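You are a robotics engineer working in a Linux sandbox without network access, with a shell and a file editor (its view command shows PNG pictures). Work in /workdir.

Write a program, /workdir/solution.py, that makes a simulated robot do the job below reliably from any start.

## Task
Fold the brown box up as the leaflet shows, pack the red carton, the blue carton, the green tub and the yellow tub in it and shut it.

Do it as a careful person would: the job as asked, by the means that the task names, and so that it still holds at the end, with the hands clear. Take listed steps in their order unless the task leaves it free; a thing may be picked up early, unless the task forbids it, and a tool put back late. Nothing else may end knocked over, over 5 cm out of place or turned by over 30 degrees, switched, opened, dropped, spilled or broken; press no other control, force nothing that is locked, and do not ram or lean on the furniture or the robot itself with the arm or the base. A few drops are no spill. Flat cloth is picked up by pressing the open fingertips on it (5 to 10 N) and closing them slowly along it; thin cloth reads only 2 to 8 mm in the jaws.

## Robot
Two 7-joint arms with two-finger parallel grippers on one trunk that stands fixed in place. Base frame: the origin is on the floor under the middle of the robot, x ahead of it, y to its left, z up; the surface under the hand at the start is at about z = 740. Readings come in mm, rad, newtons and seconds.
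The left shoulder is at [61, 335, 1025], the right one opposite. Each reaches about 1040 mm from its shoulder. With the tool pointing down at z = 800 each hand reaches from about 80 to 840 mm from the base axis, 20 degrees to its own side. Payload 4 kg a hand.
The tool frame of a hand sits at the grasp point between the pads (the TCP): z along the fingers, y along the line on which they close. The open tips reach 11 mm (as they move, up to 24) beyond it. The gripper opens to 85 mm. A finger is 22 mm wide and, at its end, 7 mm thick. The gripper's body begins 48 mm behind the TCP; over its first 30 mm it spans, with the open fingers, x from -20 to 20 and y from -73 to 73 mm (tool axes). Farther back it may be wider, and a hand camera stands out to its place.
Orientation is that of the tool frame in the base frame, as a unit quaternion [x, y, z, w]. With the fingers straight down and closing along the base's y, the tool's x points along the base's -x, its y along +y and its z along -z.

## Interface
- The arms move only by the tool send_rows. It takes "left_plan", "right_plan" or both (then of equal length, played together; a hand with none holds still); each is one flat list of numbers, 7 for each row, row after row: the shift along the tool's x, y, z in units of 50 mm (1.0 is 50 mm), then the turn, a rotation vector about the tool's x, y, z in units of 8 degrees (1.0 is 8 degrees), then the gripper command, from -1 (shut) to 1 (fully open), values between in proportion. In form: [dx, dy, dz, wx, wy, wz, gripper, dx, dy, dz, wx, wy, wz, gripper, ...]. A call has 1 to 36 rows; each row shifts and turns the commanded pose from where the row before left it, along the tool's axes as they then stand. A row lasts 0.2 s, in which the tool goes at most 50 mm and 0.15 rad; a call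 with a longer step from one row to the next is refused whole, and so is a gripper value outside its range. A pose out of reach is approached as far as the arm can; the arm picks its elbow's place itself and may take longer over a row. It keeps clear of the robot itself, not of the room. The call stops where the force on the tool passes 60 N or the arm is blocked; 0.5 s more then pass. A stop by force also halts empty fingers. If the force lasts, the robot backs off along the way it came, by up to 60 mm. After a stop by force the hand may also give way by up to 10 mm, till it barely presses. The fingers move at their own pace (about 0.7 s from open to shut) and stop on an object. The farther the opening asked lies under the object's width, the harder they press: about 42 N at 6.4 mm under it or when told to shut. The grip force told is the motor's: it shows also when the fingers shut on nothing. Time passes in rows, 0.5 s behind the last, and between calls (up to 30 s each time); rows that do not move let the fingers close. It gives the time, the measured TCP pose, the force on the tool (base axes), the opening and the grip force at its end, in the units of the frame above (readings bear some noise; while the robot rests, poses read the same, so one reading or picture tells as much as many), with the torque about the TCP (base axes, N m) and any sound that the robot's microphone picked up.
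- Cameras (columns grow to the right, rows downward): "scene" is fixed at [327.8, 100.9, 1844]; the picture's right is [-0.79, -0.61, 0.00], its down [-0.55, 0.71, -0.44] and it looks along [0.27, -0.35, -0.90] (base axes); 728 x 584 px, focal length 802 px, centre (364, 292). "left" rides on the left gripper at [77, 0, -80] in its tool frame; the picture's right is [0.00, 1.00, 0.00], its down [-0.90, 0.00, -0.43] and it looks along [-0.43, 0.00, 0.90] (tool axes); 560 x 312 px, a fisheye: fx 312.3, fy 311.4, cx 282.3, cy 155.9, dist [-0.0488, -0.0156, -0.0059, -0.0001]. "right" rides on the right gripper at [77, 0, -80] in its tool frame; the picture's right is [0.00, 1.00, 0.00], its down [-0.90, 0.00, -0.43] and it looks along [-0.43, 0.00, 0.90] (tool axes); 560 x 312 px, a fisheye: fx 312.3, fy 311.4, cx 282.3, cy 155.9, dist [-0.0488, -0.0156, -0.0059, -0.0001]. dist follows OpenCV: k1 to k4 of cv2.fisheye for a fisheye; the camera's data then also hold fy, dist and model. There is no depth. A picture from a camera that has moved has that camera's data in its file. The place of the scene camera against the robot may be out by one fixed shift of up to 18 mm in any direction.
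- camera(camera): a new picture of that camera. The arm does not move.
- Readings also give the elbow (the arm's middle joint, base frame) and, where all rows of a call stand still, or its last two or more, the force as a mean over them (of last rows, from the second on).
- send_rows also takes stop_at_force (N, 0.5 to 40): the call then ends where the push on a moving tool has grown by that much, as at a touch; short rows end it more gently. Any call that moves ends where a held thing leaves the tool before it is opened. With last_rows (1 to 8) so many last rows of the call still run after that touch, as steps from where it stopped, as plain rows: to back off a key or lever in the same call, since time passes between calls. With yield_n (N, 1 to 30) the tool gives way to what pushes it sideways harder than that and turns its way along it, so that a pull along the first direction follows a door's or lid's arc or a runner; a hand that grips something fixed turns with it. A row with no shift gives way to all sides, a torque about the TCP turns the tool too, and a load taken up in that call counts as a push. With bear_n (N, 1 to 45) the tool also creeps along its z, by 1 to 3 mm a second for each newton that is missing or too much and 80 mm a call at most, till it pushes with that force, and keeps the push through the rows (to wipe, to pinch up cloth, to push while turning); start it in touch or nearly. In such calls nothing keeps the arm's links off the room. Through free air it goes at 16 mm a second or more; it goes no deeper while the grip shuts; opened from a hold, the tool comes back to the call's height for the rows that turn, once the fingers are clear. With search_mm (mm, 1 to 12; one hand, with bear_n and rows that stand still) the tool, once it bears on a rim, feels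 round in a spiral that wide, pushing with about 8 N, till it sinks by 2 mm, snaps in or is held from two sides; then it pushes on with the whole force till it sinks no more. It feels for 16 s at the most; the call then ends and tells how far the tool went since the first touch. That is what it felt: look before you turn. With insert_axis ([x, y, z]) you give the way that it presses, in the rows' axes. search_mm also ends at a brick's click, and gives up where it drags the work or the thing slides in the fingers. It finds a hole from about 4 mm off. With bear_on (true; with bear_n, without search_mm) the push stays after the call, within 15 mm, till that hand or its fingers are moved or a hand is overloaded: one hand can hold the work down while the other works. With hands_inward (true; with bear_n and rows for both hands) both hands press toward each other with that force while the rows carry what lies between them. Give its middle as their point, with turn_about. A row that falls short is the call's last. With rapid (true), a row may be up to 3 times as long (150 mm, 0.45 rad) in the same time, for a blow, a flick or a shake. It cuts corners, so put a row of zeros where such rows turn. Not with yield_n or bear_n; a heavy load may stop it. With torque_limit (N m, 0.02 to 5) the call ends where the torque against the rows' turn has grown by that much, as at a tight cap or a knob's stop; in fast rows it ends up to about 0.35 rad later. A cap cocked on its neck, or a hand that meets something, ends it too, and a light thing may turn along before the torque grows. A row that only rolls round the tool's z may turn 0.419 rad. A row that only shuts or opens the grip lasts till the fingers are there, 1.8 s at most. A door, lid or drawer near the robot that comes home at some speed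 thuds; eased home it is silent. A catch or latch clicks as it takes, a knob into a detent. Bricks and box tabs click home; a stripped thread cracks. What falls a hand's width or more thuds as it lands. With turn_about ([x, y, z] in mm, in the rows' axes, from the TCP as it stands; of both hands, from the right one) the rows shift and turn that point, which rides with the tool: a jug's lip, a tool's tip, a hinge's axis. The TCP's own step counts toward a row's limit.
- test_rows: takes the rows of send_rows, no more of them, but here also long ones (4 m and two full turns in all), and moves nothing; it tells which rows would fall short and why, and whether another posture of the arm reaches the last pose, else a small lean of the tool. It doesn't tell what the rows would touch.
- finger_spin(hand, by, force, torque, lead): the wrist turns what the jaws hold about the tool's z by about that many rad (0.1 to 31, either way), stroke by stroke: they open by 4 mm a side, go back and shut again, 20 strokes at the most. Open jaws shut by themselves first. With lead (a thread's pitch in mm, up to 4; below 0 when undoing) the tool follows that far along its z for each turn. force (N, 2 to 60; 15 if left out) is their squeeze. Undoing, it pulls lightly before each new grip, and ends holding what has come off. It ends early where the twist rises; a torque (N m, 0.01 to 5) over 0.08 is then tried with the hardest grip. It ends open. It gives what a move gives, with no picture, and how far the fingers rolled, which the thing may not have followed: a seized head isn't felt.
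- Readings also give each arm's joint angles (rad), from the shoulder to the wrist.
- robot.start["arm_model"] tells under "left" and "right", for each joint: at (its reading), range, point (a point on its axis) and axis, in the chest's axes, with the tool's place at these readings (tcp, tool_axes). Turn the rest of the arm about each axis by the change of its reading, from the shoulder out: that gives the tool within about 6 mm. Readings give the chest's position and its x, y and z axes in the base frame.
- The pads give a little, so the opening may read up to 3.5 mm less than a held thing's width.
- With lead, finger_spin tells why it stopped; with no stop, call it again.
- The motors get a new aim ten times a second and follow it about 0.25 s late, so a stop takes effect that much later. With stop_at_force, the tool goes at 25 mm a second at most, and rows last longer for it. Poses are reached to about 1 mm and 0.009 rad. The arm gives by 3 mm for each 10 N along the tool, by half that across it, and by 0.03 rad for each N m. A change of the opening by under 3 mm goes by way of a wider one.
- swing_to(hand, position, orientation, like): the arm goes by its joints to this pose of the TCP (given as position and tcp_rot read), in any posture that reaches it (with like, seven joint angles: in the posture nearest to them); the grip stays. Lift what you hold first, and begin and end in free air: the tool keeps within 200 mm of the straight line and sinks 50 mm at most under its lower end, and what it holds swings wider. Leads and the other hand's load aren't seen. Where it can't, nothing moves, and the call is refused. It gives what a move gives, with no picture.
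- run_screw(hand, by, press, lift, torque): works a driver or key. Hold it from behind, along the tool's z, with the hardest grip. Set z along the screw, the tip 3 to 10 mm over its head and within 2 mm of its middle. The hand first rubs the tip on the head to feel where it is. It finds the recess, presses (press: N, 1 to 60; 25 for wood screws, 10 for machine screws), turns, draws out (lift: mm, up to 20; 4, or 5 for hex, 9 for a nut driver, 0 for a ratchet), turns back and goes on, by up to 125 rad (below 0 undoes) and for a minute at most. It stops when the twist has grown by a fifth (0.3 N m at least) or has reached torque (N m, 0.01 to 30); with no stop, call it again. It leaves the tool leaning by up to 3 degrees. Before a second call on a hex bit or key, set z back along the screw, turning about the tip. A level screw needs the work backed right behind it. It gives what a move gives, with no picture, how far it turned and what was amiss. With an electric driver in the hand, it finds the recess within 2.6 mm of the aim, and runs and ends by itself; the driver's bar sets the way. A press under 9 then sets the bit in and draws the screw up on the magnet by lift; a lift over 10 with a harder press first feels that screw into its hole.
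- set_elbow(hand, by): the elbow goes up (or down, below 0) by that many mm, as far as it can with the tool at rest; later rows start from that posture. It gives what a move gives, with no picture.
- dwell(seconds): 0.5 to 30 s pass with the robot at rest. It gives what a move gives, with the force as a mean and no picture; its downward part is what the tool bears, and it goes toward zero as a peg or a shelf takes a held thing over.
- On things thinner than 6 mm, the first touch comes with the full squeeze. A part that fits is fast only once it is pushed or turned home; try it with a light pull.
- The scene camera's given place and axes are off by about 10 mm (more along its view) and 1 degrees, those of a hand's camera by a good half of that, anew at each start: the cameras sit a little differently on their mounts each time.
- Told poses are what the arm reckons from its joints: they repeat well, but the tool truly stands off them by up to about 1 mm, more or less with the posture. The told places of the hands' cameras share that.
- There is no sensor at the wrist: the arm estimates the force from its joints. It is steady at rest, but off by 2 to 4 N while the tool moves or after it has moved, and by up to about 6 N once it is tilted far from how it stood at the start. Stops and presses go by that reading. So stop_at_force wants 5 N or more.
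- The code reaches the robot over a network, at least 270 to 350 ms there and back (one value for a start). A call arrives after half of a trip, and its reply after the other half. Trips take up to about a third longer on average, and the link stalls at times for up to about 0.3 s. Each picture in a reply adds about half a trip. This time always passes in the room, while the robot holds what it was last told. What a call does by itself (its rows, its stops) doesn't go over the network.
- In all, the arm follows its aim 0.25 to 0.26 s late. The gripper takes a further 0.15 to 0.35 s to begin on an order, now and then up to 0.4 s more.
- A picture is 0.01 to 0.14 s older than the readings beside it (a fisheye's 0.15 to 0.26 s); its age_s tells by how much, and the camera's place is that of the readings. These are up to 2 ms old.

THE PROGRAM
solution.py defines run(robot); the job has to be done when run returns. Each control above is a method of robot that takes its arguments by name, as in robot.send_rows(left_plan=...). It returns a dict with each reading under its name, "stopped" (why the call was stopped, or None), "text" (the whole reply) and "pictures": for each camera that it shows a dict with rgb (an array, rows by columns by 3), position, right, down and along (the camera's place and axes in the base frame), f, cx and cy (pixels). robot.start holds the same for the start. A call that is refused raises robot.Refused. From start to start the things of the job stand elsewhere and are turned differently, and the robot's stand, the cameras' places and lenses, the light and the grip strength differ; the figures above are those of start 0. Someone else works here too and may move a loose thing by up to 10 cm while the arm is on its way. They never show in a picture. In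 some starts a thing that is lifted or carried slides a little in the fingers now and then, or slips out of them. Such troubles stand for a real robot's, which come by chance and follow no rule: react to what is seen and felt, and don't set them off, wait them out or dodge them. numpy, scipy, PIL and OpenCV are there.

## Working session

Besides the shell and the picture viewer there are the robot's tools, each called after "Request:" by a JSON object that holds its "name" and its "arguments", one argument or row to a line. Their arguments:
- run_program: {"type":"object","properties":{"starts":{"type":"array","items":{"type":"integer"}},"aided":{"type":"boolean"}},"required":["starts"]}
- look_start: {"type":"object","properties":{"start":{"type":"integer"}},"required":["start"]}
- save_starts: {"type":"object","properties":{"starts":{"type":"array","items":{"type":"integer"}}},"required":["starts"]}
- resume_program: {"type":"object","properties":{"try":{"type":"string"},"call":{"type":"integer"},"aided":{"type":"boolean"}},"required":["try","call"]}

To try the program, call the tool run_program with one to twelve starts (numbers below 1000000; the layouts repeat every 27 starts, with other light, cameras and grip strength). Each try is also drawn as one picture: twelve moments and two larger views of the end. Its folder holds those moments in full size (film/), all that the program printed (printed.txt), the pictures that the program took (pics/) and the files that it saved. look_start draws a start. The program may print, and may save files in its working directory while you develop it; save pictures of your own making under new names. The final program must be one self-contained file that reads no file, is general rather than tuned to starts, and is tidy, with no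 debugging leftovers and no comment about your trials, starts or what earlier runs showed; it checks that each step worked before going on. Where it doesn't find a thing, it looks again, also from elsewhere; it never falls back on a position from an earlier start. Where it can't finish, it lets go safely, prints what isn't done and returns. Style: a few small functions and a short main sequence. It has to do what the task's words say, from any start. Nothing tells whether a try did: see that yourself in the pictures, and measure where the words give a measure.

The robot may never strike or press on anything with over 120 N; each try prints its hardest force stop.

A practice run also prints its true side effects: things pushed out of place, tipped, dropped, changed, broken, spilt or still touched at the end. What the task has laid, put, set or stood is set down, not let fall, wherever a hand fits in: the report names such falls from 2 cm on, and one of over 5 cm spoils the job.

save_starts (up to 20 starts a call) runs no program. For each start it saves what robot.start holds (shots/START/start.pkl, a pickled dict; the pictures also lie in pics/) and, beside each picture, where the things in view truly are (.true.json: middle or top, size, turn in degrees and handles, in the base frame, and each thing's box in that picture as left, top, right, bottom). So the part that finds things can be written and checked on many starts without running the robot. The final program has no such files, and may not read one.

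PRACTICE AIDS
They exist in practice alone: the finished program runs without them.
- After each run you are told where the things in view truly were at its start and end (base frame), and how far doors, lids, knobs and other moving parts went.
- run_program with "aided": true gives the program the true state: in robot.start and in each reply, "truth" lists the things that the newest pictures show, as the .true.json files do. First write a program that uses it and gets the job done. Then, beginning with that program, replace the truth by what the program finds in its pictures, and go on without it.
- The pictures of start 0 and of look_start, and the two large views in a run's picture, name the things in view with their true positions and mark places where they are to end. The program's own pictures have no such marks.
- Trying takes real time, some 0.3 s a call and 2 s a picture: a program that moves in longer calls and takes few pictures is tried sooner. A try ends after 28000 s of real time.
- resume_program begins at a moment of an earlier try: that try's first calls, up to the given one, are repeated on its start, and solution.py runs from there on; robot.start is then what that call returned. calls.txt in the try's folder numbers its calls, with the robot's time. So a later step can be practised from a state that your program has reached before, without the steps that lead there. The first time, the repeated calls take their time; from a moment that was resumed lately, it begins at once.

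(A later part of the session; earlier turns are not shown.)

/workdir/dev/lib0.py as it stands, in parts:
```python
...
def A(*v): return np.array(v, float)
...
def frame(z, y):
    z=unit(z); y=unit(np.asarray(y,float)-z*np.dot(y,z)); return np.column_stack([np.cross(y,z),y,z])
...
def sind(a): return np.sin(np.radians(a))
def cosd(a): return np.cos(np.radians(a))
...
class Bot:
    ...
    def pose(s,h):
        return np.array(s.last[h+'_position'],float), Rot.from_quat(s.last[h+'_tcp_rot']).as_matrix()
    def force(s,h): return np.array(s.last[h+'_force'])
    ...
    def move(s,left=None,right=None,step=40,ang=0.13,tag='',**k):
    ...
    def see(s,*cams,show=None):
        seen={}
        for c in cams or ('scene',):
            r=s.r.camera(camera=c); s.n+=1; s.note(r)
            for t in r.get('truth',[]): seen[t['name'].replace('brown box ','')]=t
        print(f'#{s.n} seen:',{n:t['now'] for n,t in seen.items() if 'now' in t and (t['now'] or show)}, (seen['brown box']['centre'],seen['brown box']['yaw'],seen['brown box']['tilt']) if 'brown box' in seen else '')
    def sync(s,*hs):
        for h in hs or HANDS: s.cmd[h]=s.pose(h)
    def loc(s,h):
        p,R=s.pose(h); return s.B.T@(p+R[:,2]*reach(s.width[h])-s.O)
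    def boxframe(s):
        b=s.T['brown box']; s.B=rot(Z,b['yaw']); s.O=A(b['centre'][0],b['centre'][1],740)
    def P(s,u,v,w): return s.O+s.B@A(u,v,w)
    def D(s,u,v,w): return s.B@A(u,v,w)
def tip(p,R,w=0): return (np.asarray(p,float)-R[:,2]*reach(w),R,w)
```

Request:
{"name": "run_program", "arguments": {
  "starts": [0],
  "aided": true
}}

```text
start 0: the program ran to its end; ended at 46 s after 32 calls; force stops 0; side effects: none; picture: runs/005_start0/film.png
truly, at the start (base frame, mm): brown box middle [587.0, -235.0, 741.0], turned -82.0 degrees; red carton middle [726.0, 82.0, 756.0], turned -54.0 degrees; brown box inside top [589.0, -235.0, 743.0], turned -82.0 degrees; blue carton middle [640.0, -41.0, 756.0], turned 77.0 degrees; green tub middle [454.0, -489.0, 756.0], turned 27.0 degrees; yellow tub middle [631.0, -500.0, 756.0], turned 78.0 degrees; brown box right front ear middle [499.0, -368.0, 741.0], turned to -0.0 degrees (shut 90.0, open 0.0); brown box right side middle [605.0, -353.0, 741.0], turned to 0.0 degrees (shut 90.0, open 0.0); pivot pin middle [707.0, 462.0, 749.0], turned -90.0 degrees; brown box front wall middle [484.0, -250.0, 741.0], turned to -0.0 degrees (shut 90.0, open 0.0); brown box wall top middle [458.0, -254.0, 741.0], turned to -0.0 degrees (shut 90.0, open 0.0); brown box inner wall middle [433.0, -258.0, 741.0], turned to 0.0 degrees (shut 90.0, open 0.0); ball knob middle [715.0, 392.0, 754.0], turned -90.0 degrees; brown box right back ear middle [707.0, -337.0, 741.0], turned to 0.0 degrees (shut 90.0, open 0.0); red lever middle [775.0, 517.0, 756.0], turned -93.0 degrees; brown box back wall middle [690.0, -220.0, 741.0], turned to -0.0 degrees (shut 90.0, open 0.0)
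truly, at the end (base frame, mm): brown box middle [587.0, -230.0, 742.0], turned -82.0 degrees; red carton middle [726.0, 82.0, 756.0], turned -54.0 degrees; brown box inside top [588.0, -230.0, 743.0], turned -82.0 degrees; blue carton middle [640.0, -40.0, 756.0], turned 77.0 degrees; green tub middle [454.0, -489.0, 756.0], turned 27.0 degrees; yellow tub middle [631.0, -500.0, 756.0], turned 78.0 degrees; brown box right side middle [603.0, -349.0, 742.0], turned to -0.0 degrees (shut 90.0, open 0.0); brown box right back ear middle [706.0, -334.0, 742.0], turned to 0.0 degrees (shut 90.0, open 0.0); brown box right front ear middle [497.0, -363.0, 741.0], turned to 0.0 degrees (shut 90.0, open 0.0); brown box back wall middle [690.0, -216.0, 742.0], turned to -0.0 degrees (shut 90.0, open 0.0); brown box front wall middle [483.0, -245.0, 741.0], turned to 0.0 degrees (shut 90.0, open 0.0); brown box wall top middle [458.0, -248.0, 742.0], turned to -0.0 degrees (shut 90.0, open 0.0); brown box right lid wing middle [806.0, -311.0, 742.0], turned to 0.0 degrees (shut 90.0, open 0.0); brown box inner wall middle [433.0, -251.0, 742.0], turned to -0.0 degrees (shut 90.0, open 0.0); brown box lid middle [788.0, -203.0, 742.0], turned to 0.0 degrees (shut 90.0, open 0.0); brown box left side middle [571.0, -112.0, 742.0], turned to -0.0 degrees (shut 90.0, open 0.0)
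truly, parts that move: brown box right front ear turns from 90 (shut) to 0 (open) degrees: -0 at the start, -0 to -0 on the way, 0 at the end; brown box right side turns from 90 (shut) to 0 (open) degrees: 0 at the start, 0 to 0 on the way, -0 at the end; brown box front wall turns from 90 (shut) to 0 (open) degrees: -0 at the start, -0 to -0 on the way, 0 at the end; brown box wall top turns from 90 (shut) to 0 (open) degrees: -0 at the start, -0 to -0 on the way, -0 at the end; brown box inner wall turns from 90 (shut) to 0 (open) degrees: 0 at the start, 0 to 0 on the way, -0 at the end; brown box right back ear turns from 90 (shut) to 0 (open) degrees: 0 at the start, 0 to 0 on the way, 0 at the end; brown box back wall turns from 90 (shut) to 0 (open) degrees: -0 at the start, -0 to -0 on the way, -0 at the end; brown box right lid wing turns from 90 (shut) to 0 (open) degrees: 0 at the start, 0 to 0 on the way, 0 at the end
8.3 363.4 236.3] 55.6d w0.0 Fl[ 1.  -0.6  1.5] Fr[ 0.7  0.8 -0.6] left hand out of reach, approached as far as the arm can: row 1 (row 1: joint 6, 7 at its end (1 is at the shoulder); short by 38.0 mm and 0.087 rad)
[0.876, 1.028, 1.869, 1.628, -1.237, 2.049, -3.063]
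#9 t=16.2  | l err [-75.  337.9 215.1] 52.3d w0.0 Fl[ 0.3 -1.6  2.5] Fr[ 0.3  0.7 -0.6] left hand out of reach, approached as far as the arm can: row 5 (row 5: joint 6, 7 at its end (1 is at the shoulder); short by 3.0 mm and 0.017 rad)
#10 t=17.8  | l err [ 0.3 -0.3 -0.2] 0.0d w0.0 Fl[0.2 0.  2.1] Fr[ 0.3  1.1 -0.6] 
#12 seen: {} ([587.0, -235.0, 741.0], -82.0, 0)
#14 t=28.8  Fl[ 0.7 -0.7  1.3] | r err [-0.1  1.5  5. ] 0.2d w0.0 Fr[-1.5  0.6  0.9] stopped in row 5 (right hand): touch
0.00018862872514091578
#15 t=29.8  Fl[ 0.8 -0.7  1.2] | r err [ 0.2 -0.4  0.4] 0.4d w0.0 Fr[-0.3 -0.3  2.4] 
[151.4   0.3  -0.1]
#16 t=30.8  Fl[ 1.  -0.7  1.3] | r err [ 0.5 -0.5  0.3] 0.3d w0.0 Fr[-0.8 -1.2  3. ] 
[150.6   0.5  -0.2]
#17 t=31.9  Fl[ 0.8 -0.6  1.3] | r err [ 0.7 -1.   0.2] 0.3d w0.0 Fr[-0.7 -1.2  3.6] 
[150.1   0.6  -0.3]
#18 t=32.9  Fl[ 0.8 -0.8  1.4] | r err [ 0.5 -0.4  0.4] 0.3d w0.0 Fr[-0.5 -1.4  3.3] 
[148.6   0.5  -0.1]
#19 t=33.9  Fl[ 0.7 -0.9  1.3] | r err [ 0.6 -1.3  0.4] 0.3d w0.0 Fr[-0.5 -1.2  3.1] 
[148.5   0.5  -0.1]
#20 t=34.9  Fl[ 0.8 -0.8  1.2] | r err [ 0.6 -0.9  0.5] 0.3d w0.0 Fr[ 0.1 -1.1  2.8] 
[147.    0.5   0. ]
#21 t=35.9  Fl[ 0.8 -0.5  1.3] | r err [ 0.6 -0.9  0.4] 0.3d w0.0 Fr[-0.6 -1.5  2.7] 
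[146.    0.6  -0.1]
#22 t=36.9  Fl[ 1.  -0.6  1.6] | r err [ 0.3 -0.5  0.4] 0.3d w0.0 Fr[-0.5 -0.9  3.2] 
[144.6   0.3  -0.1]
#23 t=37.9  Fl[ 0.8 -0.5  1.9] | r err [ 0.6 -0.9  0.4] 0.3d w0.0 Fr[-0.8 -0.8  2.9] 
[144.    0.6  -0.1]
#24 t=39.0  Fl[ 0.5 -0.4  1.8] | r err [-0.3  0.4 -0.7] 0.2d w0.0 Fr[0.  1.3 0.7] 
[142.6  -0.1   0.3]
#25 t=40.0  Fl[ 1.1 -0.3  2. ] | r err [ 0.  -0.   0.2] 0.3d w0.0 Fr[-0.4  1.1  0.6] 
[143.    0.1   2.2]
#26 t=41.0  Fl[ 1.1 -0.1  2.1] | r err [ 0.  0. -0.] 0.2d w0.0 Fr[0.2 1.4 0.5] 
[142.9   0.1   3. ]
#27 t=42.0  Fl[ 1.4 -0.2  1.8] | r err [-0.2 -0.3 -0.1] 0.2d w0.0 Fr[0.  1.2 0.3] 
[143.   -0.1   4.9]
#28 seen: {} ([587.0, -230.0, 742.0], -82.0, 0)
#29 t=43.5  Fl[ 1.4 -0.6  1.9] | r err [ 0.8 -0.2 -0.4] 0.4d w0.0 Fr[0.2 1.2 0.9] 
[142.7   0.9   7.6]
#30 seen: {} ([587.0, -230.0, 742.0], -82.0, 0)
#31 t=45.0  Fl[ 1.7 -0.8  1.4] | r err [ 0.  -0.2 -0.6] 0.3d w0.0 Fr[-0.8  1.   0.3] 
[141.6   0.1  11.4]
#32 seen: {} ([587.0, -230.0, 742.0], -82.0, 0)
```

```bash
cd /workdir; d=$(ls -d runs/* | tail -1); head -n 24 $d/printed.txt | cut -c1-260; ls $d/pics/*png
```

```text
#1 t=2.9  | l err [-0.3 96.  11.3] 14.4d w0.0 Fl[ 0.1 -1.   1.6] | r err [-18.8  -5.1  52.6] 1.7d w0.0 Fr[ 0.5  1.  -0.7] left hand out of reach, approached as far as the arm can: row 9 (row 9: joint 6, 7 at its end (1 is at the shoulder); short by 22.0 mm and
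#2 t=3.9  | l err [-58.3 363.4 236.3] 55.6d w0.0 Fl[ 1.  -0.6  1.5] Fr[ 0.7  0.8 -0.6] left hand out of reach, approached as far as the arm can: row 1 (row 1: joint 6, 7 at its end (1 is at the shoulder); short by 38.0 mm and 0.087 rad)
[0.876, 1.028, 1.869, 1.628, -1.237, 2.049, -3.063]
#9 t=16.2  | l err [-75.  337.9 215.1] 52.3d w0.0 Fl[ 0.3 -1.6  2.5] Fr[ 0.3  0.7 -0.6] left hand out of reach, approached as far as the arm can: row 5 (row 5: joint 6, 7 at its end (1 is at the shoulder); short by 3.0 mm and 0.017 rad)
#10 t=17.8  | l err [ 0.3 -0.3 -0.2] 0.0d w0.0 Fl[0.2 0.  2.1] Fr[ 0.3  1.1 -0.6] 
#12 seen: {} ([587.0, -235.0, 741.0], -82.0, 0)
#14 t=28.8  Fl[ 0.7 -0.7  1.3] | r err [-0.1  1.5  5. ] 0.2d w0.0 Fr[-1.5  0.6  0.9] stopped in row 5 (right hand): touch
0.00018862872514091578
#15 t=29.8  Fl[ 0.8 -0.7  1.2] | r err [ 0.2 -0.4  0.4] 0.4d w0.0 Fr[-0.3 -0.3  2.4] 
[151.4   0.3  -0.1]
#16 t=30.8  Fl[ 1.  -0.7  1.3] | r err [ 0.5 -0.5  0.3] 0.3d w0.0 Fr[-0.8 -1.2  3. ] 
[150.6   0.5  -0.2]
#17 t=31.9  Fl[ 0.8 -0.6  1.3] | r err [ 0.7 -1.   0.2] 0.3d w0.0 Fr[-0.7 -1.2  3.6] 
[150.1   0.6  -0.3]
#18 t=32.9  Fl[ 0.8 -0.8  1.4] | r err [ 0.5 -0.4  0.4] 0.3d w0.0 Fr[-0.5 -1.4  3.3] 
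[148.6   0.5  -0.1]
#19 t=33.9  Fl[ 0.7 -0.9  1.3] | r err [ 0.6 -1.3  0.4] 0.3d w0.0 Fr[-0.5 -1.2  3.1] 
[148.5   0.5  -0.1]
#20 t=34.9  Fl[ 0.8 -0.8  1.2] | r err [ 0.6 -0.9  0.5] 0.3d w0.0 Fr[ 0.1 -1.1  2.8] 
[147.    0.5   0. ]
#21 t=35.9  Fl[ 0.8 -0.5  1.3] | r err [ 0.6 -0.9  0.4] 0.3d w0.0 Fr[-0.6 -1.5  2.7] 
[146.    0.6  -0.1]
#22 t=36.9  Fl[ 1.  -0.6  1.6] | r err [ 0.3 -0.5  0.4] 0.3d w0.0 Fr[-0.5 -0.9  3.2] 
[144.6   0.3  -0.1]
runs/005_start0/pics/000_left.png
runs/005_start0/pics/000_right.png
runs/005_start0/pics/000_scene.png
runs/005_start0/pics/014_scene.png
runs/005_start0/pics/015_right.png
runs/005_start0/pics/035_right.png
runs/005_start0/pics/037_right.png
runs/005_start0/pics/039_right.png
```

```bash
cd /workdir/dev && cat > kin.py <<'E'
import numpy as np, pickle
from scipy.spatial.transform import Rotation as Rot
from scipy.optimize import least_squares
_s=pickle.load(open('/workdir/shots/0/start.pkl','rb')); AM=_s['arm_model']; CH=np.array([0,0,1024.7])
def fk(h,q):
    m=AM[h]; R=np.eye(3); t=np.zeros(3); pts=[]
    for i in range(7):
        a=np.array(m['axis'][i]); p=np.array(m['point'][i]); pts.append(R@p+t+CH)
        Ri=Rot.from_rotvec(a/np.linalg.norm(a)*(q[i]-m['at'][i])).as_matrix()
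        t=t+R@(p-Ri@p); R=R@Ri
    return R@np.array(m['tcp'])+t+CH, R@np.array(m['tool_axes']).T, np.array(pts)
def ik(h,p,R,q0,q3=None):
    lim=np.array(AM[h]['range'])
    def f(q):
        a,B,_=fk(h,q); return np.r_[a-p,300*Rot.from_matrix(B.T@R).as_rotvec(),(0.5*(q-q0) if q3 is None else 20*(q[2]-q3))]
    r=least_squares(f,np.clip(q0,lim[:,0]+1e-3,lim[:,1]-1e-3),bounds=lim.T); return r.x,np.linalg.norm(r.fun[:6])
E
python3 - <<'E'
import sys; sys.path.insert(0,'/workdir/dev')
from kin import *; from lib0 import *
np.set_printoptions(precision=2)
for h,s in (('left',1),('right',-1)):
    for p in ([450,s*200,1000],[520,s*100,770],[520,-s*100,770]):
        for ydir in ([0,1,0],[s,0,0],[0,-1,0]):
            q,e=ik(h,A(*p),frame(-Z,ydir),A(0.3,0.5,0,1.3,0,1.3,0),0); print(h,p,ydir,q,round(e,1),fk(h,q)[2][3])
E
pip list 2>/dev/null | head -40
```

```text
left [450, 200, 1000] [0, 1, 0] [ 0.32  0.29 -0.    1.67 -0.    1.18  2.82] 0.0 [ 175.54  297.55 1428.02]
left [450, 200, 1000] [1, 0, 0] [ 0.32  0.29  0.    1.67 -0.    1.18 -1.89] 0.0 [ 175.59  297.55 1428.01]
left [450, 200, 1000] [0, -1, 0] [ 0.32  0.29  0.    1.67 -0.    1.18 -0.32] 0.0 [ 175.64  297.52 1427.99]
left [520, 100, 770] [0, 1, 0] [ 0.46  0.81 -0.    1.6   0.    0.73  2.68] 0.0 [ 335.76  199.   1314.33]
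left [520, 100, 770] [1, 0, 0] [ 0.46  0.81  0.    1.6   0.    0.73 -2.03] 0.0 [ 335.8   199.03 1314.31]
left [520, 100, 770] [0, -1, 0] [ 0.46  0.81  0.    1.6   0.    0.73 -0.46] 0.0 [ 335.81  198.99 1314.28]
left [520, -100, 770] [0, 1, 0] [ 0.75  1.03 -0.    1.08 -0.    1.03  2.39] 0.0 [ 327.48   88.34 1241.84]
left [520, -100, 770] [1, 0, 0] [ 0.75  1.03  0.    1.08 -0.    1.03 -2.32] 0.0 [ 327.52   88.36 1241.82]
left [520, -100, 770] [0, -1, 0] [ 0.75  1.03 -0.    1.08 -0.    1.03 -0.75] 0.0 [ 327.54   88.33 1241.76]
right [450, -200, 1000] [0, 1, 0] [ 0.32  0.29 -0.    1.67  0.    1.18  2.82] 0.0 [ 175.53 -297.52 1428.02]
right [450, -200, 1000] [-1, 0, 0] [ 0.32  0.29  0.    1.67  0.    1.18 -1.89] 0.0 [ 175.51 -297.53 1428.03]
right [450, -200, 1000] [0, -1, 0] [ 0.32  0.29 -0.    1.67  0.    1.18 -0.32] 0.0 [ 175.52 -297.53 1428.03]
right [520, -100, 770] [0, 1, 0] [ 0.46  0.81 -0.    1.6   0.    0.73  2.68] 0.0 [ 335.75 -198.97 1314.33]
right [520, -100, 770] [-1, 0, 0] [ 0.46  0.81  0.    1.6   0.    0.73 -2.03] 0.0 [ 335.74 -198.98 1314.33]
right [520, -100, 770] [0, -1, 0] [ 0.46  0.81  0.    1.6   0.    0.73 -0.46] 0.0 [ 335.75 -198.99 1314.33]
right [520, 100, 770] [0, 1, 0] [ 0.75  1.03 -0.    1.08  0.    1.03  2.39] 0.0 [ 327.46  -88.32 1241.84]
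right [520, 100, 770] [-1, 0, 0] [ 0.75  1.03  0.    1.08  0.    1.03 -2.32] 0.0 [ 327.46  -88.33 1241.85]
right [520, 100, 770] [0, -1, 0] [ 0.75  1.03 -0.    1.08  0.    1.03 -0.75] 0.0 [ 327.46  -88.34 1241.85]
```

```bash
cd /workdir/dev && python3 - <<'E'
s=open('lib0.py').read()
s=s.replace("    def boxframe(s):","""    def swing(s,h,p,R,like=None):
        k={} if like is None else {'like':[float(x) for x in like]}
        s.last=s.r.swing_to(hand=h,position=[float(x) for x in p],orientation=[float(x) for x in Rot.from_matrix(R).as_quat()],**k); s.n+=1
        s.cmd[h]=(np.asarray(p,float),R); print(f'#{s.n} t={s.last["time_s"]} swing',h,s.pose(h)[0]-p,s.last[h+'_joint angles'],s.last['stopped'])
    def home(s):
        s.swing('right',A(450,-400,1000),frame(-Z,-X),[-0.1,0.29,0,1.67,0,1.18,-1.5])
        s.swing('left',A(450,200,1000),frame(-Z,X),[0.32,0.29,0,1.67,0,1.18,-1.89])
    def boxframe(s):""")
open('lib0.py','w').write(s)
E
cat > e3.py <<'E'
def run(robot):
    b=Bot(robot); b.boxframe(); P,D=b.P,b.D
    b.home()
    Rr=frame(-Z,D(0,-1,0))
    Rl=frame(D(sind(20),0,-cosd(20)),D(0,1,0))
    b.move(left=[tip(P(-60,-20,100),Rl),tip(P(-60,-20,12),Rl)],right=tip(P(165,0,12),Rr))
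    print(b.last['left_joint angles'],b.last['right_joint angles'])
    b.move(left=tip(P(-60,-20,-5),Rl),step=2,stop_at_force=8)
    p,R=b.cmd['left']; b.move(left=(p-8*Z,R,0),step=2)
    b.see('scene','right'); b.boxframe()
    b.move(right=tip(P(160,0,-5),Rr),step=2,stop_at_force=6)
    z0=b.loc('right')[2]; print(z0)
    for u in range(154,147,-1):
        b.move(right=tip(P(u,0,z0-0.5),Rr)); print(b.loc('right'))
    for dz in (1,2,3,5,8,12):
        b.move(right=tip(P(148-45+np.sqrt(45**2-dz**2),0,z0+dz),Rr)); print(b.loc('right'))
        if dz>4: b.see('right')
E
cat lib0.py e3.py > ../solution.py
```

```text
(no output)
```

Request:
{"name": "run_program", "arguments": {
  "starts": [0],
  "aided": true
}}

```text
start 0: the program ran to its end; ended at 35 s after 24 calls; force stops 0; side effects: ox box is still touched; picture: runs/006_start0/film.png
truly, at the start (base frame, mm): brown box middle [587.0, -235.0, 741.0], turned -82.0 degrees; red carton middle [726.0, 82.0, 756.0], turned -54.0 degrees; brown box inside top [589.0, -235.0, 743.0], turned -82.0 degrees; blue carton middle [640.0, -41.0, 756.0], turned 77.0 degrees; green tub middle [454.0, -489.0, 756.0], turned 27.0 degrees; yellow tub middle [631.0, -500.0, 756.0], turned 78.0 degrees; brown box right front ear middle [499.0, -368.0, 741.0], turned to -0.0 degrees (shut 90.0, open 0.0); brown box right side middle [605.0, -353.0, 741.0], turned to 0.0 degrees (shut 90.0, open 0.0); pivot pin middle [707.0, 462.0, 749.0], turned -90.0 degrees; brown box front wall middle [484.0, -250.0, 741.0], turned to -0.0 degrees (shut 90.0, open 0.0); brown box wall top middle [458.0, -254.0, 741.0], turned to -0.0 degrees (shut 90.0, open 0.0); brown box inner wall middle [433.0,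 -258.0, 741.0], turned to 0.0 degrees (shut 90.0, open 0.0); ball knob middle [715.0, 392.0, 754.0], turned -90.0 degrees; brown box right back ear middle [707.0, -337.0, 741.0], turned to 0.0 degrees (shut 90.0, open 0.0); red lever middle [775.0, 517.0, 756.0], turned -93.0 degrees; brown box back wall middle [690.0, -220.0, 741.0], turned to -0.0 degrees (shut 90.0, open 0.0)
truly, at the end (base frame, mm): brown box middle [587.0, -231.0, 741.0], turned -82.0 degrees; red carton middle [726.0, 82.0, 756.0], turned -54.0 degrees; brown box inside top [589.0, -231.0, 743.0], turned -82.0 degrees; blue carton middle [640.0, -41.0, 756.0], turned 77.0 degrees; green tub middle [454.0, -489.0, 756.0], turned 27.0 degrees; yellow tub middle [631.0, -500.0, 756.0], turned 78.0 degrees; brown box right side middle [604.0, -349.0, 741.0], turned to -0.0 degrees (shut 90.0, open 0.0); brown box left side middle [571.0, -113.0, 742.0], turned to 0.0 degrees (shut 90.0, open 0.0); brown box left front ear middle [465.0, -128.0, 742.0], turned to 0.0 degrees (shut 90.0, open 0.0); brown box front wall middle [484.0, -245.0, 742.0], turned to 0.0 degrees (shut 90.0, open 0.0); brown box right back ear middle [706.0, -334.0, 742.0], turned to 0.0 degrees (shut 90.0, open 0.0); brown box right front ear middle [498.0, -364.0, 742.0], turned to 0.0 degrees (shut 90.0, open 0.0); brown box wall top middle [458.0, -249.0, 742.0], turned to -0.0 degrees (shut 90.0, open 0.0); brown box left back ear middle [673.0, -99.0, 742.0], turned to 0.0 degrees (shut 90.0, open 0.0); brown box back wall middle [690.0, -217.0, 741.0], turned to 0.0 degrees (shut 90.0, open 0.0); brown box inner wall middle [433.0, -253.0, 742.0], turned to -0.0 degrees (shut 90.0, open 0.0)
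truly, parts that move: brown box right front ear turns from 90 (shut) to 0 (open) degrees: -0 at the start, -0 to -0 on the way, 0 at the end; brown box right side turns from 90 (shut) to 0 (open) degrees: 0 at the start, 0 to 0 on the way, -0 at the end; brown box front wall turns from 90 (shut) to 0 (open) degrees: -0 at the start, -0 to -0 on the way, 0 at the end; brown box wall top turns from 90 (shut) to 0 (open) degrees: -0 at the start, -0 to -0 on the way, -0 at the end; brown box inner wall turns from 90 (shut) to 0 (open) degrees: 0 at the start, 0 to 0 on the way, -0 at the end; brown box right back ear turns from 90 (shut) to 0 (open) degrees: 0 at the start, 0 to 0 on the way, 0 at the end; brown box back wall turns from 90 (shut) to 0 (open) degrees: -0 at the start, -0 to -0 on the way, 0 at the end; brown box left front ear turns from 90 (shut) to 0 (open) degrees: -0 at the start, -0 to -0 on the way, 0 at the end
#1 t=4.2 swing right [-0.5 -0.1  0.5] [-0.18, 0.258, 0.002, 1.71, 0.0, 1.176, -1.391] None
#2 t=7.3 swing left [-0.3 -0.5 -0.2] [0.33, 0.288, 0.009, 1.67, 0.003, 1.183, -1.894] None
#3 t=10.9  | l err [ 0.1 -0.   0.5] 0.3d w0.0 Fl[ 0.5 -0.2  1.6] | r err [-0.4 -0.  -0.2] 0.3d w0.0 Fr[-0.4  1.1  1.2] 
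[0.642, 1.04, -0.091, 1.121, -0.237, 0.737, -2.231] [-0.145, 0.873, -0.031, 1.435, 0.031, 0.84, -1.33]
#4 t=13.2  | l err [ 0.7 -0.5 12.5] 0.2d w0.0 Fl[0.6 0.  2.5] Fr[-0.3  0.6  0.8] stopped in row 7 (left hand): touch
#5 t=14.8  | l err [-0.1  0.   7.7] 0.4d w0.0 Fl[-2.5  1.4 11.3] Fr[-0.2  1.   0.8] 
#7 seen: {} ([588.0, -235.0, 741.0], -82.0, 0)
#8 t=18.5  Fl[-0.7 -0.4  2.6] | r err [-0.3 -1.6  4.8] 0.3d w0.0 Fr[-0.7  1.3  0.6] stopped in row 9 (right hand): touch
-0.19976404011322302
#9 t=19.6  Fl[-0.6 -0.4  2.4] | r err [0.3 0.2 0.5] 0.2d w0.0 Fr[0.5 0.  2.2] 
[153.9   0.3  -0.2]
#10 t=20.6  Fl[-0.5 -0.4  2.3] | r err [ 0.4 -0.9  0.5] 0.2d w0.0 Fr[ 1.4 -0.9  2.7] 
[153.9   0.2  -0.2]
#11 t=21.6  Fl[-0.5 -0.3  2.1] | r err [ 0.1 -1.3  0.5] 0.3d w0.0 Fr[ 0.3 -1.4  3. ] 
[153.3  -0.1  -0.2]
#12 t=22.6  Fl[-0.5 -0.3  2.3] | r err [-0.2 -1.5  0.6] 0.2d w0.0 Fr[ 0.2 -1.8  2.4] 
[152.4  -0.5  -0.1]
#13 t=23.6  Fl[-0.7 -0.4  2.4] | r err [-0.4 -1.8  0.5] 0.2d w0.0 Fr[ 0.3 -1.6  2.5] 
[151.7  -0.7  -0.2]
#14 t=24.6  Fl[-0.6 -0.4  2.4] | r err [-0.5 -1.7  0.7] 0.4d w0.0 Fr[-0.8 -1.6  3.2] 
[150.6  -0.9   0. ]
#15 t=25.6  Fl[-0.5 -0.5  2.6] | r err [-0.4 -2.5  0.7] 0.4d w0.0 Fr[-1.1 -1.5  3.3] 
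[150.5  -0.8   0. ]
#16 t=27.4  Fl[-0.7 -0.2  2.8] | r err [ 0.4 -0.1  0.7] 0.2d w0.0 Fr[-0.6  1.1  0.3] 
[148.1   0.4   1.5]
#17 t=29.2  Fl[-0.5 -0.2  2.6] | r err [ 0.3 -0.2 -0.5] 0.3d w0.0 Fr[-0.6  0.7  0.2] 
[148.1   0.2   1.3]
#18 t=30.2  Fl[-0.9 -0.3  2.7] | r err [ 0.2 -0.2 -0.1] 0.3d w0.0 Fr[-0.7  0.6  0.3] 
[148.1   0.1   2.7]
#19 t=31.4  Fl[-0.6 -0.1  2.9] | r err [-0.2 -0.5 -0.2] 0.3d w0.0 Fr[-0.7  1.1  0.2] 
[148.2  -0.3   4.6]
#20 seen: {} ([587.0, -231.0, 741.0], -82.0, 0)
#21 t=32.9  Fl[-0.7 -0.1  2.8] | r err [-0.3 -0.8  0.1] 0.2d w0.0 Fr[-0.7  1.1  0.1] 
[147.9  -0.4   7.9]
#22 seen: {} ([587.0, -231.0, 741.0], -82.0, 0)
#23 t=34.4  Fl[-0.6  0.   3.3] | r err [-0.7  0.2 -0.3] 0.3d w0.0 Fr[ 0.1  0.2 -0.8] 
[146.   -0.7  11.5]
#24 seen: {} ([587.0, -231.0, 741.0], -82.0, 0)
```

```bash
cd /workdir; d=$(ls -d runs/* | tail -1); head -n 14 $d/printed.txt | cut -c1-260
```

```text
#1 t=4.2 swing right [-0.5 -0.1  0.5] [-0.18, 0.258, 0.002, 1.71, 0.0, 1.176, -1.391] None
#2 t=7.3 swing left [-0.3 -0.5 -0.2] [0.33, 0.288, 0.009, 1.67, 0.003, 1.183, -1.894] None
#3 t=10.9  | l err [ 0.1 -0.   0.5] 0.3d w0.0 Fl[ 0.5 -0.2  1.6] | r err [-0.4 -0.  -0.2] 0.3d w0.0 Fr[-0.4  1.1  1.2] 
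[0.642, 1.04, -0.091, 1.121, -0.237, 0.737, -2.231] [-0.145, 0.873, -0.031, 1.435, 0.031, 0.84, -1.33]
#4 t=13.2  | l err [ 0.7 -0.5 12.5] 0.2d w0.0 Fl[0.6 0.  2.5] Fr[-0.3  0.6  0.8] stopped in row 7 (left hand): touch
#5 t=14.8  | l err [-0.1  0.   7.7] 0.4d w0.0 Fl[-2.5  1.4 11.3] Fr[-0.2  1.   0.8] 
#7 seen: {} ([588.0, -235.0, 741.0], -82.0, 0)
#8 t=18.5  Fl[-0.7 -0.4  2.6] | r err [-0.3 -1.6  4.8] 0.3d w0.0 Fr[-0.7  1.3  0.6] stopped in row 9 (right hand): touch
-0.19976404011322302
#9 t=19.6  Fl[-0.6 -0.4  2.4] | r err [0.3 0.2 0.5] 0.2d w0.0 Fr[0.5 0.  2.2] 
[153.9   0.3  -0.2]
#10 t=20.6  Fl[-0.5 -0.4  2.3] | r err [ 0.4 -0.9  0.5] 0.2d w0.0 Fr[ 1.4 -0.9  2.7] 
[153.9   0.2  -0.2]
#11 t=21.6  Fl[-0.5 -0.3  2.1] | r err [ 0.1 -1.3  0.5] 0.3d w0.0 Fr[ 0.3 -1.4  3. ] 
```

```bash
cd /workdir/dev && python3 - <<'E'
s=open('lib0.py').read()
s=s.replace("    def boxframe(s):","""    def press(s,h,n=20,rows=6):
        p,R=s.cmd[h]
        s.last=s.r.send_rows(**{h+'_plan':[0,0,0,0,0,0,s.width[h]/42.5-1]*rows},bear_n=n,bear_on=True,insert_axis=[float(x) for x in R.T@-Z]); s.n+=1; s.sync(h)
        print(f'#{s.n} press',h,s.force(h),s.pose(h)[0]-p)
    def boxframe(s):""")
open('lib0.py','w').write(s)
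E
cat > e3.py <<'E'
def run(robot):
    b=Bot(robot); b.see('scene','right'); b.boxframe(); P,D=b.P,b.D
    Rr=frame(-Z,D(0,-1,0))
    b.press('left',25)
    b.move(right=tip(P(160,0,-5),Rr),step=2,stop_at_force=6)
    z0=b.loc('right')[2]; print(z0)
    for u in (153,151,149,147,145):
        b.move(right=tip(P(u,0,z0-0.0),Rr)); print(b.loc('right'))
    for dz in (2,5,8,12):
        b.move(right=tip(P(145-45+np.sqrt(45**2-dz**2),0,z0+dz),Rr)); print(b.loc('right'))
        if dz>4: b.see('right')
E
cat lib0.py e3.py > ../solution.py
```

```text
(no output)
```

Request:
{"name": "resume_program", "arguments": {
  "try": "006_start0",
  "call": 4,
  "aided": true
}}

```text
start 0: the program ran to its end; ended at 30 s after 16 calls; force stops 0; side effects: ox box is still touched; ox box right side is still touched; picture: runs/007_start0/film.png
truly, at the start (base frame, mm): brown box middle [587.0, -235.0, 741.0], turned -82.0 degrees; red carton middle [726.0, 82.0, 756.0], turned -54.0 degrees; brown box inside top [589.0, -235.0, 743.0], turned -82.0 degrees; blue carton middle [640.0, -41.0, 756.0], turned 77.0 degrees; green tub middle [454.0, -489.0, 756.0], turned 27.0 degrees; yellow tub middle [631.0, -500.0, 756.0], turned 78.0 degrees; brown box right front ear middle [499.0, -368.0, 741.0], turned to -0.0 degrees (shut 90.0, open 0.0); brown box right side middle [605.0, -353.0, 741.0], turned to 0.0 degrees (shut 90.0, open 0.0); pivot pin middle [707.0, 462.0, 749.0], turned -90.0 degrees; brown box front wall middle [484.0, -250.0, 741.0], turned to -0.0 degrees (shut 90.0, open 0.0); brown box wall top middle [458.0, -254.0, 741.0], turned to -0.0 degrees (shut 90.0, open 0.0); brown box inner wall middle [433.0, -258.0, 741.0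], turned to 0.0 degrees (shut 90.0, open 0.0); ball knob middle [715.0, 392.0, 754.0], turned -90.0 degrees; brown box right back ear middle [707.0, -337.0, 741.0], turned to 0.0 degrees (shut 90.0, open 0.0); red lever middle [775.0, 517.0, 756.0], turned -93.0 degrees; brown box back wall middle [690.0, -220.0, 741.0], turned to -0.0 degrees (shut 90.0, open 0.0)
truly, at the end (base frame, mm): brown box middle [589.0, -237.0, 742.0], turned -82.0 degrees; red carton middle [726.0, 82.0, 756.0], turned -54.0 degrees; brown box inside top [591.0, -236.0, 743.0], turned -82.0 degrees; blue carton middle [640.0, -41.0, 756.0], turned 77.0 degrees; green tub middle [454.0, -489.0, 756.0], turned 27.0 degrees; yellow tub middle [631.0, -500.0, 756.0], turned 78.0 degrees; brown box right side middle [606.0, -354.0, 747.0], turned to 14.1 degrees (shut 90.0, open 0.0); brown box left side middle [571.0, -119.0, 741.0], turned to 0.1 degrees (shut 90.0, open 0.0); brown box left front ear middle [466.0, -135.0, 742.0], turned to 0.0 degrees (shut 90.0, open 0.0); brown box front wall middle [486.0, -252.0, 742.0], turned to 0.0 degrees (shut 90.0, open 0.0); brown box right front ear middle [501.0, -369.0, 747.0], turned to -0.0 degrees (shut 90.0, open 0.0); brown box right back ear middle [709.0, -338.0, 747.0], turned to 0.0 degrees (shut 90.0, open 0.0); brown box wall top middle [460.0, -256.0, 742.0], turned to -0.0 degrees (shut 90.0, open 0.0); brown box left back ear middle [674.0, -104.0, 741.0], turned to 0.1 degrees (shut 90.0, open 0.0); brown box back wall middle [692.0, -221.0, 742.0], turned to 0.1 degrees (shut 90.0, open 0.0); brown box inner wall middle [435.0, -260.0, 742.0], turned to -0.0 degrees (shut 90.0, open 0.0)
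truly, parts that move: brown box right front ear turns from 90 (shut) to 0 (open) degrees: -0 at the start, -0 to -0 on the way, -0 at the end; brown box right side turns from 90 (shut) to 0 (open) degrees: 0 at the start, 0 to 14.1 on the way, 14.1 at the end; brown box front wall turns from 90 (shut) to 0 (open) degrees: -0 at the start, -0 to -0 on the way, 0 at the end; brown box wall top turns from 90 (shut) to 0 (open) degrees: -0 at the start, -0 to -0 on the way, -0 at the end; brown box inner wall turns from 90 (shut) to 0 (open) degrees: 0 at the start, 0 to 0 on the way, -0 at the end; brown box right back ear turns from 90 (shut) to 0 (open) degrees: 0 at the start, 0 to 0 on the way, 0 at the end; brown box back wall turns from 90 (shut) to 0 (open) degrees: -0 at the start, -0 to 0.1 on the way, 0.1 at the end; brown box left front ear turns from 90 (shut) to 0 (open) degrees: -0 at the start, -0 to -0 on the way, 0 at the end
#2 seen: {} ([587.0, -235.0, 741.0], -82.0, 0)
#3 press left [-6.3  6.8 26.2] [ 0.9 -1.1 -0.5]
#4 t=18.9  Fl[-6.1  6.9 26.3] | r err [-1.1 -1.7  5. ] 0.3d w0.0 Fr[0.1 0.4 1. ] stopped in row 9 (right hand): touch
0.0002359598868224566
#5 t=20.0  Fl[-5.9  7.  26. ] | r err [ 0.2 -0.7  0.5] 0.5d w0.0 Fr[ 1.3 -1.3  1. ] 
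[153.8   0.3   0.5]
#6 t=21.0  Fl[-5.9  6.6 26.1] | r err [ 0.5 -2.6 -0. ] 0.5d w0.0 Fr[ 0.9 -3.7  0.6] 
[153.8   0.2   0. ]
#7 t=22.0  Fl[-5.7  6.6 26.1] | r err [ 0.8 -4.5 -0. ] 0.8d w0.0 Fr[ 0.7 -6.1  1.6] 
[153.7   0.3   0. ]
#8 t=23.0  Fl[-5.9  6.8 26.1] | r err [ 1.  -6.4 -0. ] 0.8d w0.0 Fr[ 0.1 -7.5  1.8] 
[153.8   0.3   0. ]
#9 t=24.1  Fl[-5.8  6.7 26.2] | r err [ 1.3 -8.3  0.1] 1.1d w0.0 Fr[ 1.  -9.7  1.7] 
[153.8   0.3   0.1]
#10 t=25.1  Fl[-5.8  6.5 26.2] | r err [ 1.6 -8.1 -0.6] 1.1d w0.0 Fr[ 0.9 -9.9  0.1] 
[153.5   0.7   1.4]
#11 t=26.1  Fl[-5.9  6.6 26.3] | r err [ 1.7 -8.1 -0.4] 1.1d w0.0 Fr[ 1.9 -9.3 -1.3] 
[153.3   0.7   4.6]
#12 seen: {'right side': 6.0, 'left side': 0.1, 'back wall': 0.1} ([589.0, -237.0, 741.0], -82.0, 0)
#13 t=27.6  Fl[-5.5  6.5 26.3] | r err [ 1.7 -8.2 -0.3] 1.1d w0.0 Fr[ 1.1 -8.6 -2. ] 
[153.    0.7   7.7]
#14 seen: {'right side': 9.7, 'left side': 0.1, 'back wall': 0.1} ([589.0, -237.0, 741.0], -82.0, 0)
#15 t=29.1  Fl[-5.8  6.9 26.7] | r err [ 1.6 -8.4 -0.9] 1.2d w0.0 Fr[  2.4 -10.4  -2.6] 
[152.3   0.7  11.1]
#16 seen: {'right side': 14.1, 'left side': 0.1, 'left back ear': 0.1, 'back wall': 0.1} ([589.0, -237.0, 742.0], -82.0, 0)
```

```bash
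cd /workdir/dev && cat ../runs/007_start0/calls.txt | head -8; cat > e4.py <<'E'
def run(robot):
    b=Bot(robot); b.see('scene','right'); b.boxframe(); P,D=b.P,b.D
    Rr=frame(-Z,D(0,-1,0))
    b.move(right=tip(P(160,0,-5),Rr),step=2,stop_at_force=6)
    z0=b.loc('right')[2]
    b.move(right=[tip(P(96.5+11+45*cosd(a)-8,0,z0+45*sind(a)),Rr) for a in (0,5,10,15,20,25,30)],step=4)
    b.see('right')
    def corner(a,r=33): return tip(P(96.5+11+r*cosd(a)+1.5*sind(a),0,1.5+r*sind(a)-1.5*cosd(a)),Rr)
    b.move(right=[tip(P(96.5+11+45*cosd(45),0,25),Rr)],step=4); b.see('right'); print(b.loc('right'))
    b.move(right=[tip(P(165,0,25),Rr)],step=10); b.see('right')
    for top in (90,110,130,150):
        b.move(right=[tip(P(140,0,28),Rr)]+[corner(a) for a in range(90,top+1,10)],step=8); b.see('right'); print(top,b.loc('right'))
        b.move(right=[corner(a) for a in range(top,89,-10)]+[tip(P(155,0,28),Rr)],step=8); b.see('right')
    robot.dwell(seconds=10); b.see('right')
    robot.dwell(seconds=20); b.see('right','scene')
E
cat lib0.py e4.py > ../solution.py
```

```text
1 4.2 s swing_to
2 7.3 s swing_to
3 10.9 s send_rows
4 13.2 s send_rows
5 13.5 s camera
6 14.1 s camera
7 16.2 s send_rows
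8 18.9 s send_rows
```

Request:
{"name": "resume_program", "arguments": {
  "try": "007_start0",
  "call": 7,
  "aided": true
}}

```text
start 0: the program ran to its end; ended at 87 s after 30 calls; force stops 0; side effects: ox box is still touched; picture: runs/008_start0/film.png
truly, at the start (base frame, mm): brown box middle [587.0, -235.0, 741.0], turned -82.0 degrees; red carton middle [726.0, 82.0, 756.0], turned -54.0 degrees; brown box inside top [589.0, -235.0, 743.0], turned -82.0 degrees; blue carton middle [640.0, -41.0, 756.0], turned 77.0 degrees; green tub middle [454.0, -489.0, 756.0], turned 27.0 degrees; yellow tub middle [631.0, -500.0, 756.0], turned 78.0 degrees; brown box right front ear middle [499.0, -368.0, 741.0], turned to -0.0 degrees (shut 90.0, open 0.0); brown box right side middle [605.0, -353.0, 741.0], turned to 0.0 degrees (shut 90.0, open 0.0); pivot pin middle [707.0, 462.0, 749.0], turned -90.0 degrees; brown box front wall middle [484.0, -250.0, 741.0], turned to -0.0 degrees (shut 90.0, open 0.0); brown box wall top middle [458.0, -254.0, 741.0], turned to -0.0 degrees (shut 90.0, open 0.0); brown box inner wall middle [433.0, -258.0, 741.0], turned to 0.0 degrees (shut 90.0, open 0.0); ball knob middle [715.0, 392.0, 754.0], turned -90.0 degrees; brown box right back ear middle [707.0, -337.0, 741.0], turned to 0.0 degrees (shut 90.0, open 0.0); red lever middle [775.0, 517.0, 756.0], turned -93.0 degrees; brown box back wall middle [690.0, -220.0, 741.0], turned to -0.0 degrees (shut 90.0, open 0.0)
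truly, at the end (base frame, mm): brown box middle [590.0, -238.0, 741.0], turned -81.0 degrees; red carton middle [726.0, 82.0, 756.0], turned -54.0 degrees; brown box inside top [592.0, -238.0, 743.0], turned -81.0 degrees; blue carton middle [640.0, -41.0, 756.0], turned 77.0 degrees; green tub middle [454.0, -489.0, 756.0], turned 27.0 degrees; yellow tub middle [631.0, -500.0, 756.0], turned 78.0 degrees; brown box right side middle [608.0, -356.0, 743.0], turned to 3.7 degrees (shut 90.0, open 0.0); brown box left side middle [572.0, -121.0, 742.0], turned to 0.1 degrees (shut 90.0, open 0.0); brown box left front ear middle [467.0, -137.0, 742.0], turned to 0.0 degrees (shut 90.0, open 0.0); brown box front wall middle [487.0, -254.0, 742.0], turned to 0.0 degrees (shut 90.0, open 0.0); brown box right front ear middle [502.0, -372.0, 743.0], turned to -0.0 degrees (shut 90.0, open 0.0); brown box right back ear middle [710.0, -341.0, 743.0], turned to 0.0 degrees (shut 90.0, open 0.0); brown box wall top middle [461.0, -258.0, 742.0], turned to -0.0 degrees (shut 90.0, open 0.0); brown box left back ear middle [675.0, -105.0, 742.0], turned to 0.1 degrees (shut 90.0, open 0.0); brown box back wall middle [693.0, -223.0, 741.0], turned to 0.1 degrees (shut 90.0, open 0.0); brown box inner wall middle [436.0, -262.0, 742.0], turned to -0.0 degrees (shut 90.0, open 0.0)
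truly, parts that move: brown box right front ear turns from 90 (shut) to 0 (open) degrees: -0 at the start, -0 to -0 on the way, -0 at the end; brown box right side turns from 90 (shut) to 0 (open) degrees: 0 at the start, 0 to 3.7 on the way, 3.7 at the end; brown box front wall turns from 90 (shut) to 0 (open) degrees: -0 at the start, -0 to -0 on the way, 0 at the end; brown box wall top turns from 90 (shut) to 0 (open) degrees: -0 at the start, -0 to -0 on the way, -0 at the end; brown box inner wall turns from 90 (shut) to 0 (open) degrees: 0 at the start, 0 to 0 on the way, -0 at the end; brown box right back ear turns from 90 (shut) to 0 (open) degrees: 0 at the start, 0 to 0 on the way, 0 at the end; brown box back wall turns from 90 (shut) to 0 (open) degrees: -0 at the start, -0 to 0.1 on the way, 0.1 at the end; brown box left front ear turns from 90 (shut) to 0 (open) degrees: -0 at the start, -0 to -0 on the way, 0 at the end
t back ear': 0.1, 'back wall': 0.1} ([589.0, -237.0, 741.0], -82.0, 0)
#6 t=24.5  Fl[-5.3  5.9 25.7] | r err [ 0.   0.2 -0.1] 0.2d w0.0 Fr[-0.6  0.9  0.7] 
#7 seen: {'right side': 3.7, 'left side': 0.1, 'left back ear': 0.1, 'back wall': 0.1} ([589.0, -237.0, 741.0], -82.0, 0)
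[139.2   0.   24.9]
#8 t=26.6  Fl[-5.2  6.  25.9] | r err [0.1 0.2 0. ] 0.2d w0.0 Fr[-0.8  0.3 -0.4] 
#9 seen: {'left side': 0.1, 'right side': 3.7, 'left back ear': 0.1, 'back wall': 0.1} ([589.0, -237.0, 741.0], -82.0, 0)
#10 t=29.6  Fl[-4.7  5.6 25.4] | r err [-0.5  0.1 -0.5] 0.3d w0.0 Fr[-0.8  1.   0.6] 
#11 seen: {'right side': 3.7, 'left side': 0.1, 'left back ear': 0.1, 'back wall': 0.1} ([589.0, -237.0, 741.0], -82.0, 0)
90 [108.9  -0.5  34. ]
#12 t=32.4  Fl[-4.7  5.6 25.6] | r err [-0.9  0.2  0. ] 0.2d w0.0 Fr[-0.4  2.1  1.4] 
#13 seen: {'right side': 3.7, 'left side': 0.1, 'left back ear': 0.1, 'back wall': 0.1} ([589.0, -237.0, 741.0], -82.0, 0)
#14 t=35.2  Fl[-4.3  4.9 24.9] | r err [-0.4  0.5 -0.4] 0.2d w0.0 Fr[-0.1  0.7 -0.2] 
#15 seen: {'right side': 3.7, 'left side': 0.1, 'left back ear': 0.1, 'back wall': 0.1} ([589.0, -237.0, 741.0], -82.0, 0)
110 [97.2 -0.3 32.6]
#16 t=38.4  Fl[-4.3  5.1 25.4] | r err [-0.9  0.5 -0.8] 0.2d w0.0 Fr[0.1 1.3 0.1] 
#17 seen: {'right side': 3.7, 'left side': 0.1, 'left back ear': 0.1, 'back wall': 0.1} ([589.0, -237.0, 741.0], -82.0, 0)
#18 t=41.7  Fl[-3.7  5.  25.1] | r err [ 0.   0.8 -0.2] 0.3d w0.0 Fr[0.2 0.6 0.6] 
#19 seen: {'right side': 3.7, 'left side': 0.1, 'left back ear': 0.1, 'back wall': 0.1} ([589.0, -238.0, 741.0], -82.0, 0)
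130 [86.8  0.1 27.5]
#20 t=45.2  Fl[-3.4  4.4 25. ] | r err [-0.8 -0.  -0.9] 0.2d w0.0 Fr[-0.4  0.7  0.5] 
#21 seen: {'right side': 3.7, 'left side': 0.1, 'left back ear': 0.1, 'back wall': 0.1} ([589.0, -238.0, 741.0], -82.0, 0)
#22 t=49.6  Fl[-2.7  4.3 24.5] | r err [-0.1 -0.3 -1.2] 0.3d w0.0 Fr[-0.8  1.4  1.1] 
#23 seen: {'right side': 3.7, 'left side': 0.1, 'left back ear': 0.1, 'back wall': 0.1} ([590.0, -238.0, 741.0], -82.0, 0)
150 [80.1 -0.2 18.1]
#24 t=53.5  Fl[-2.9  4.  24.5] | r err [ 0.9 -0.6 -1. ] 0.2d w0.0 Fr[-0.6  1.2 -0.7] 
#25 seen: {'right side': 3.7, 'left side': 0.1, 'left back ear': 0.1, 'back wall': 0.1} ([590.0, -238.0, 741.0], -82.0, 0)
#26 seen: {'right side': 3.7, 'left side': 0.1, 'left back ear': 0.1, 'back wall': 0.1} ([590.0, -238.0, 741.0], -81.0, 0)
#28 seen: {'right side': 3.7, 'left side': 0.1, 'left back ear': 0.1, 'back wall': 0.1} ([590.0, -238.0, 741.0], -81.0, 0)
```

```bash
cd /workdir/dev && head -5 ../runs/008_start0/printed.txt; sed -i 's/for a in (0,5,10,15,20,25,30)\]/for a in (0,0,0,0,3,6,10,15,20,25,30)]/' e4.py; python3 - <<'E'
s=open('/workdir/dev/lib0.py').read()
s=s.replace("if 'now' in t and (t['now'] or show)","if 'now' in t and (abs(t['now'])>0.3 or show)")
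open('/workdir/dev/lib0.py','w').write(s)
E
cat lib0.py e4.py > ../solution.py
```

```text
#2 seen: {} ([588.0, -236.0, 741.0], -82.0, 0)
#3 t=19.9  Fl[-5.9  6.7 25.7] | r err [ 0.  -1.1  4.8] 0.2d w0.0 Fr[ 0.8 -0.1  2.2] stopped in row 10 (right hand): touch
#4 t=22.9  Fl[-5.6  6.4 25.7] | r err [-0.7 -0.7 -0.6] 0.3d w0.0 Fr[-0.3  1.   1.4] 
#5 seen: {'right side': 3.7, 'left side': 0.1, 'left back ear': 0.1, 'back wall': 0.1} ([589.0, -237.0, 741.0], -82.0, 0)
#6 t=24.5  Fl[-5.3  5.9 25.7] | r err [ 0.   0.2 -0.1] 0.2d w0.0 Fr[-0.6  0.9  0.7] 
```

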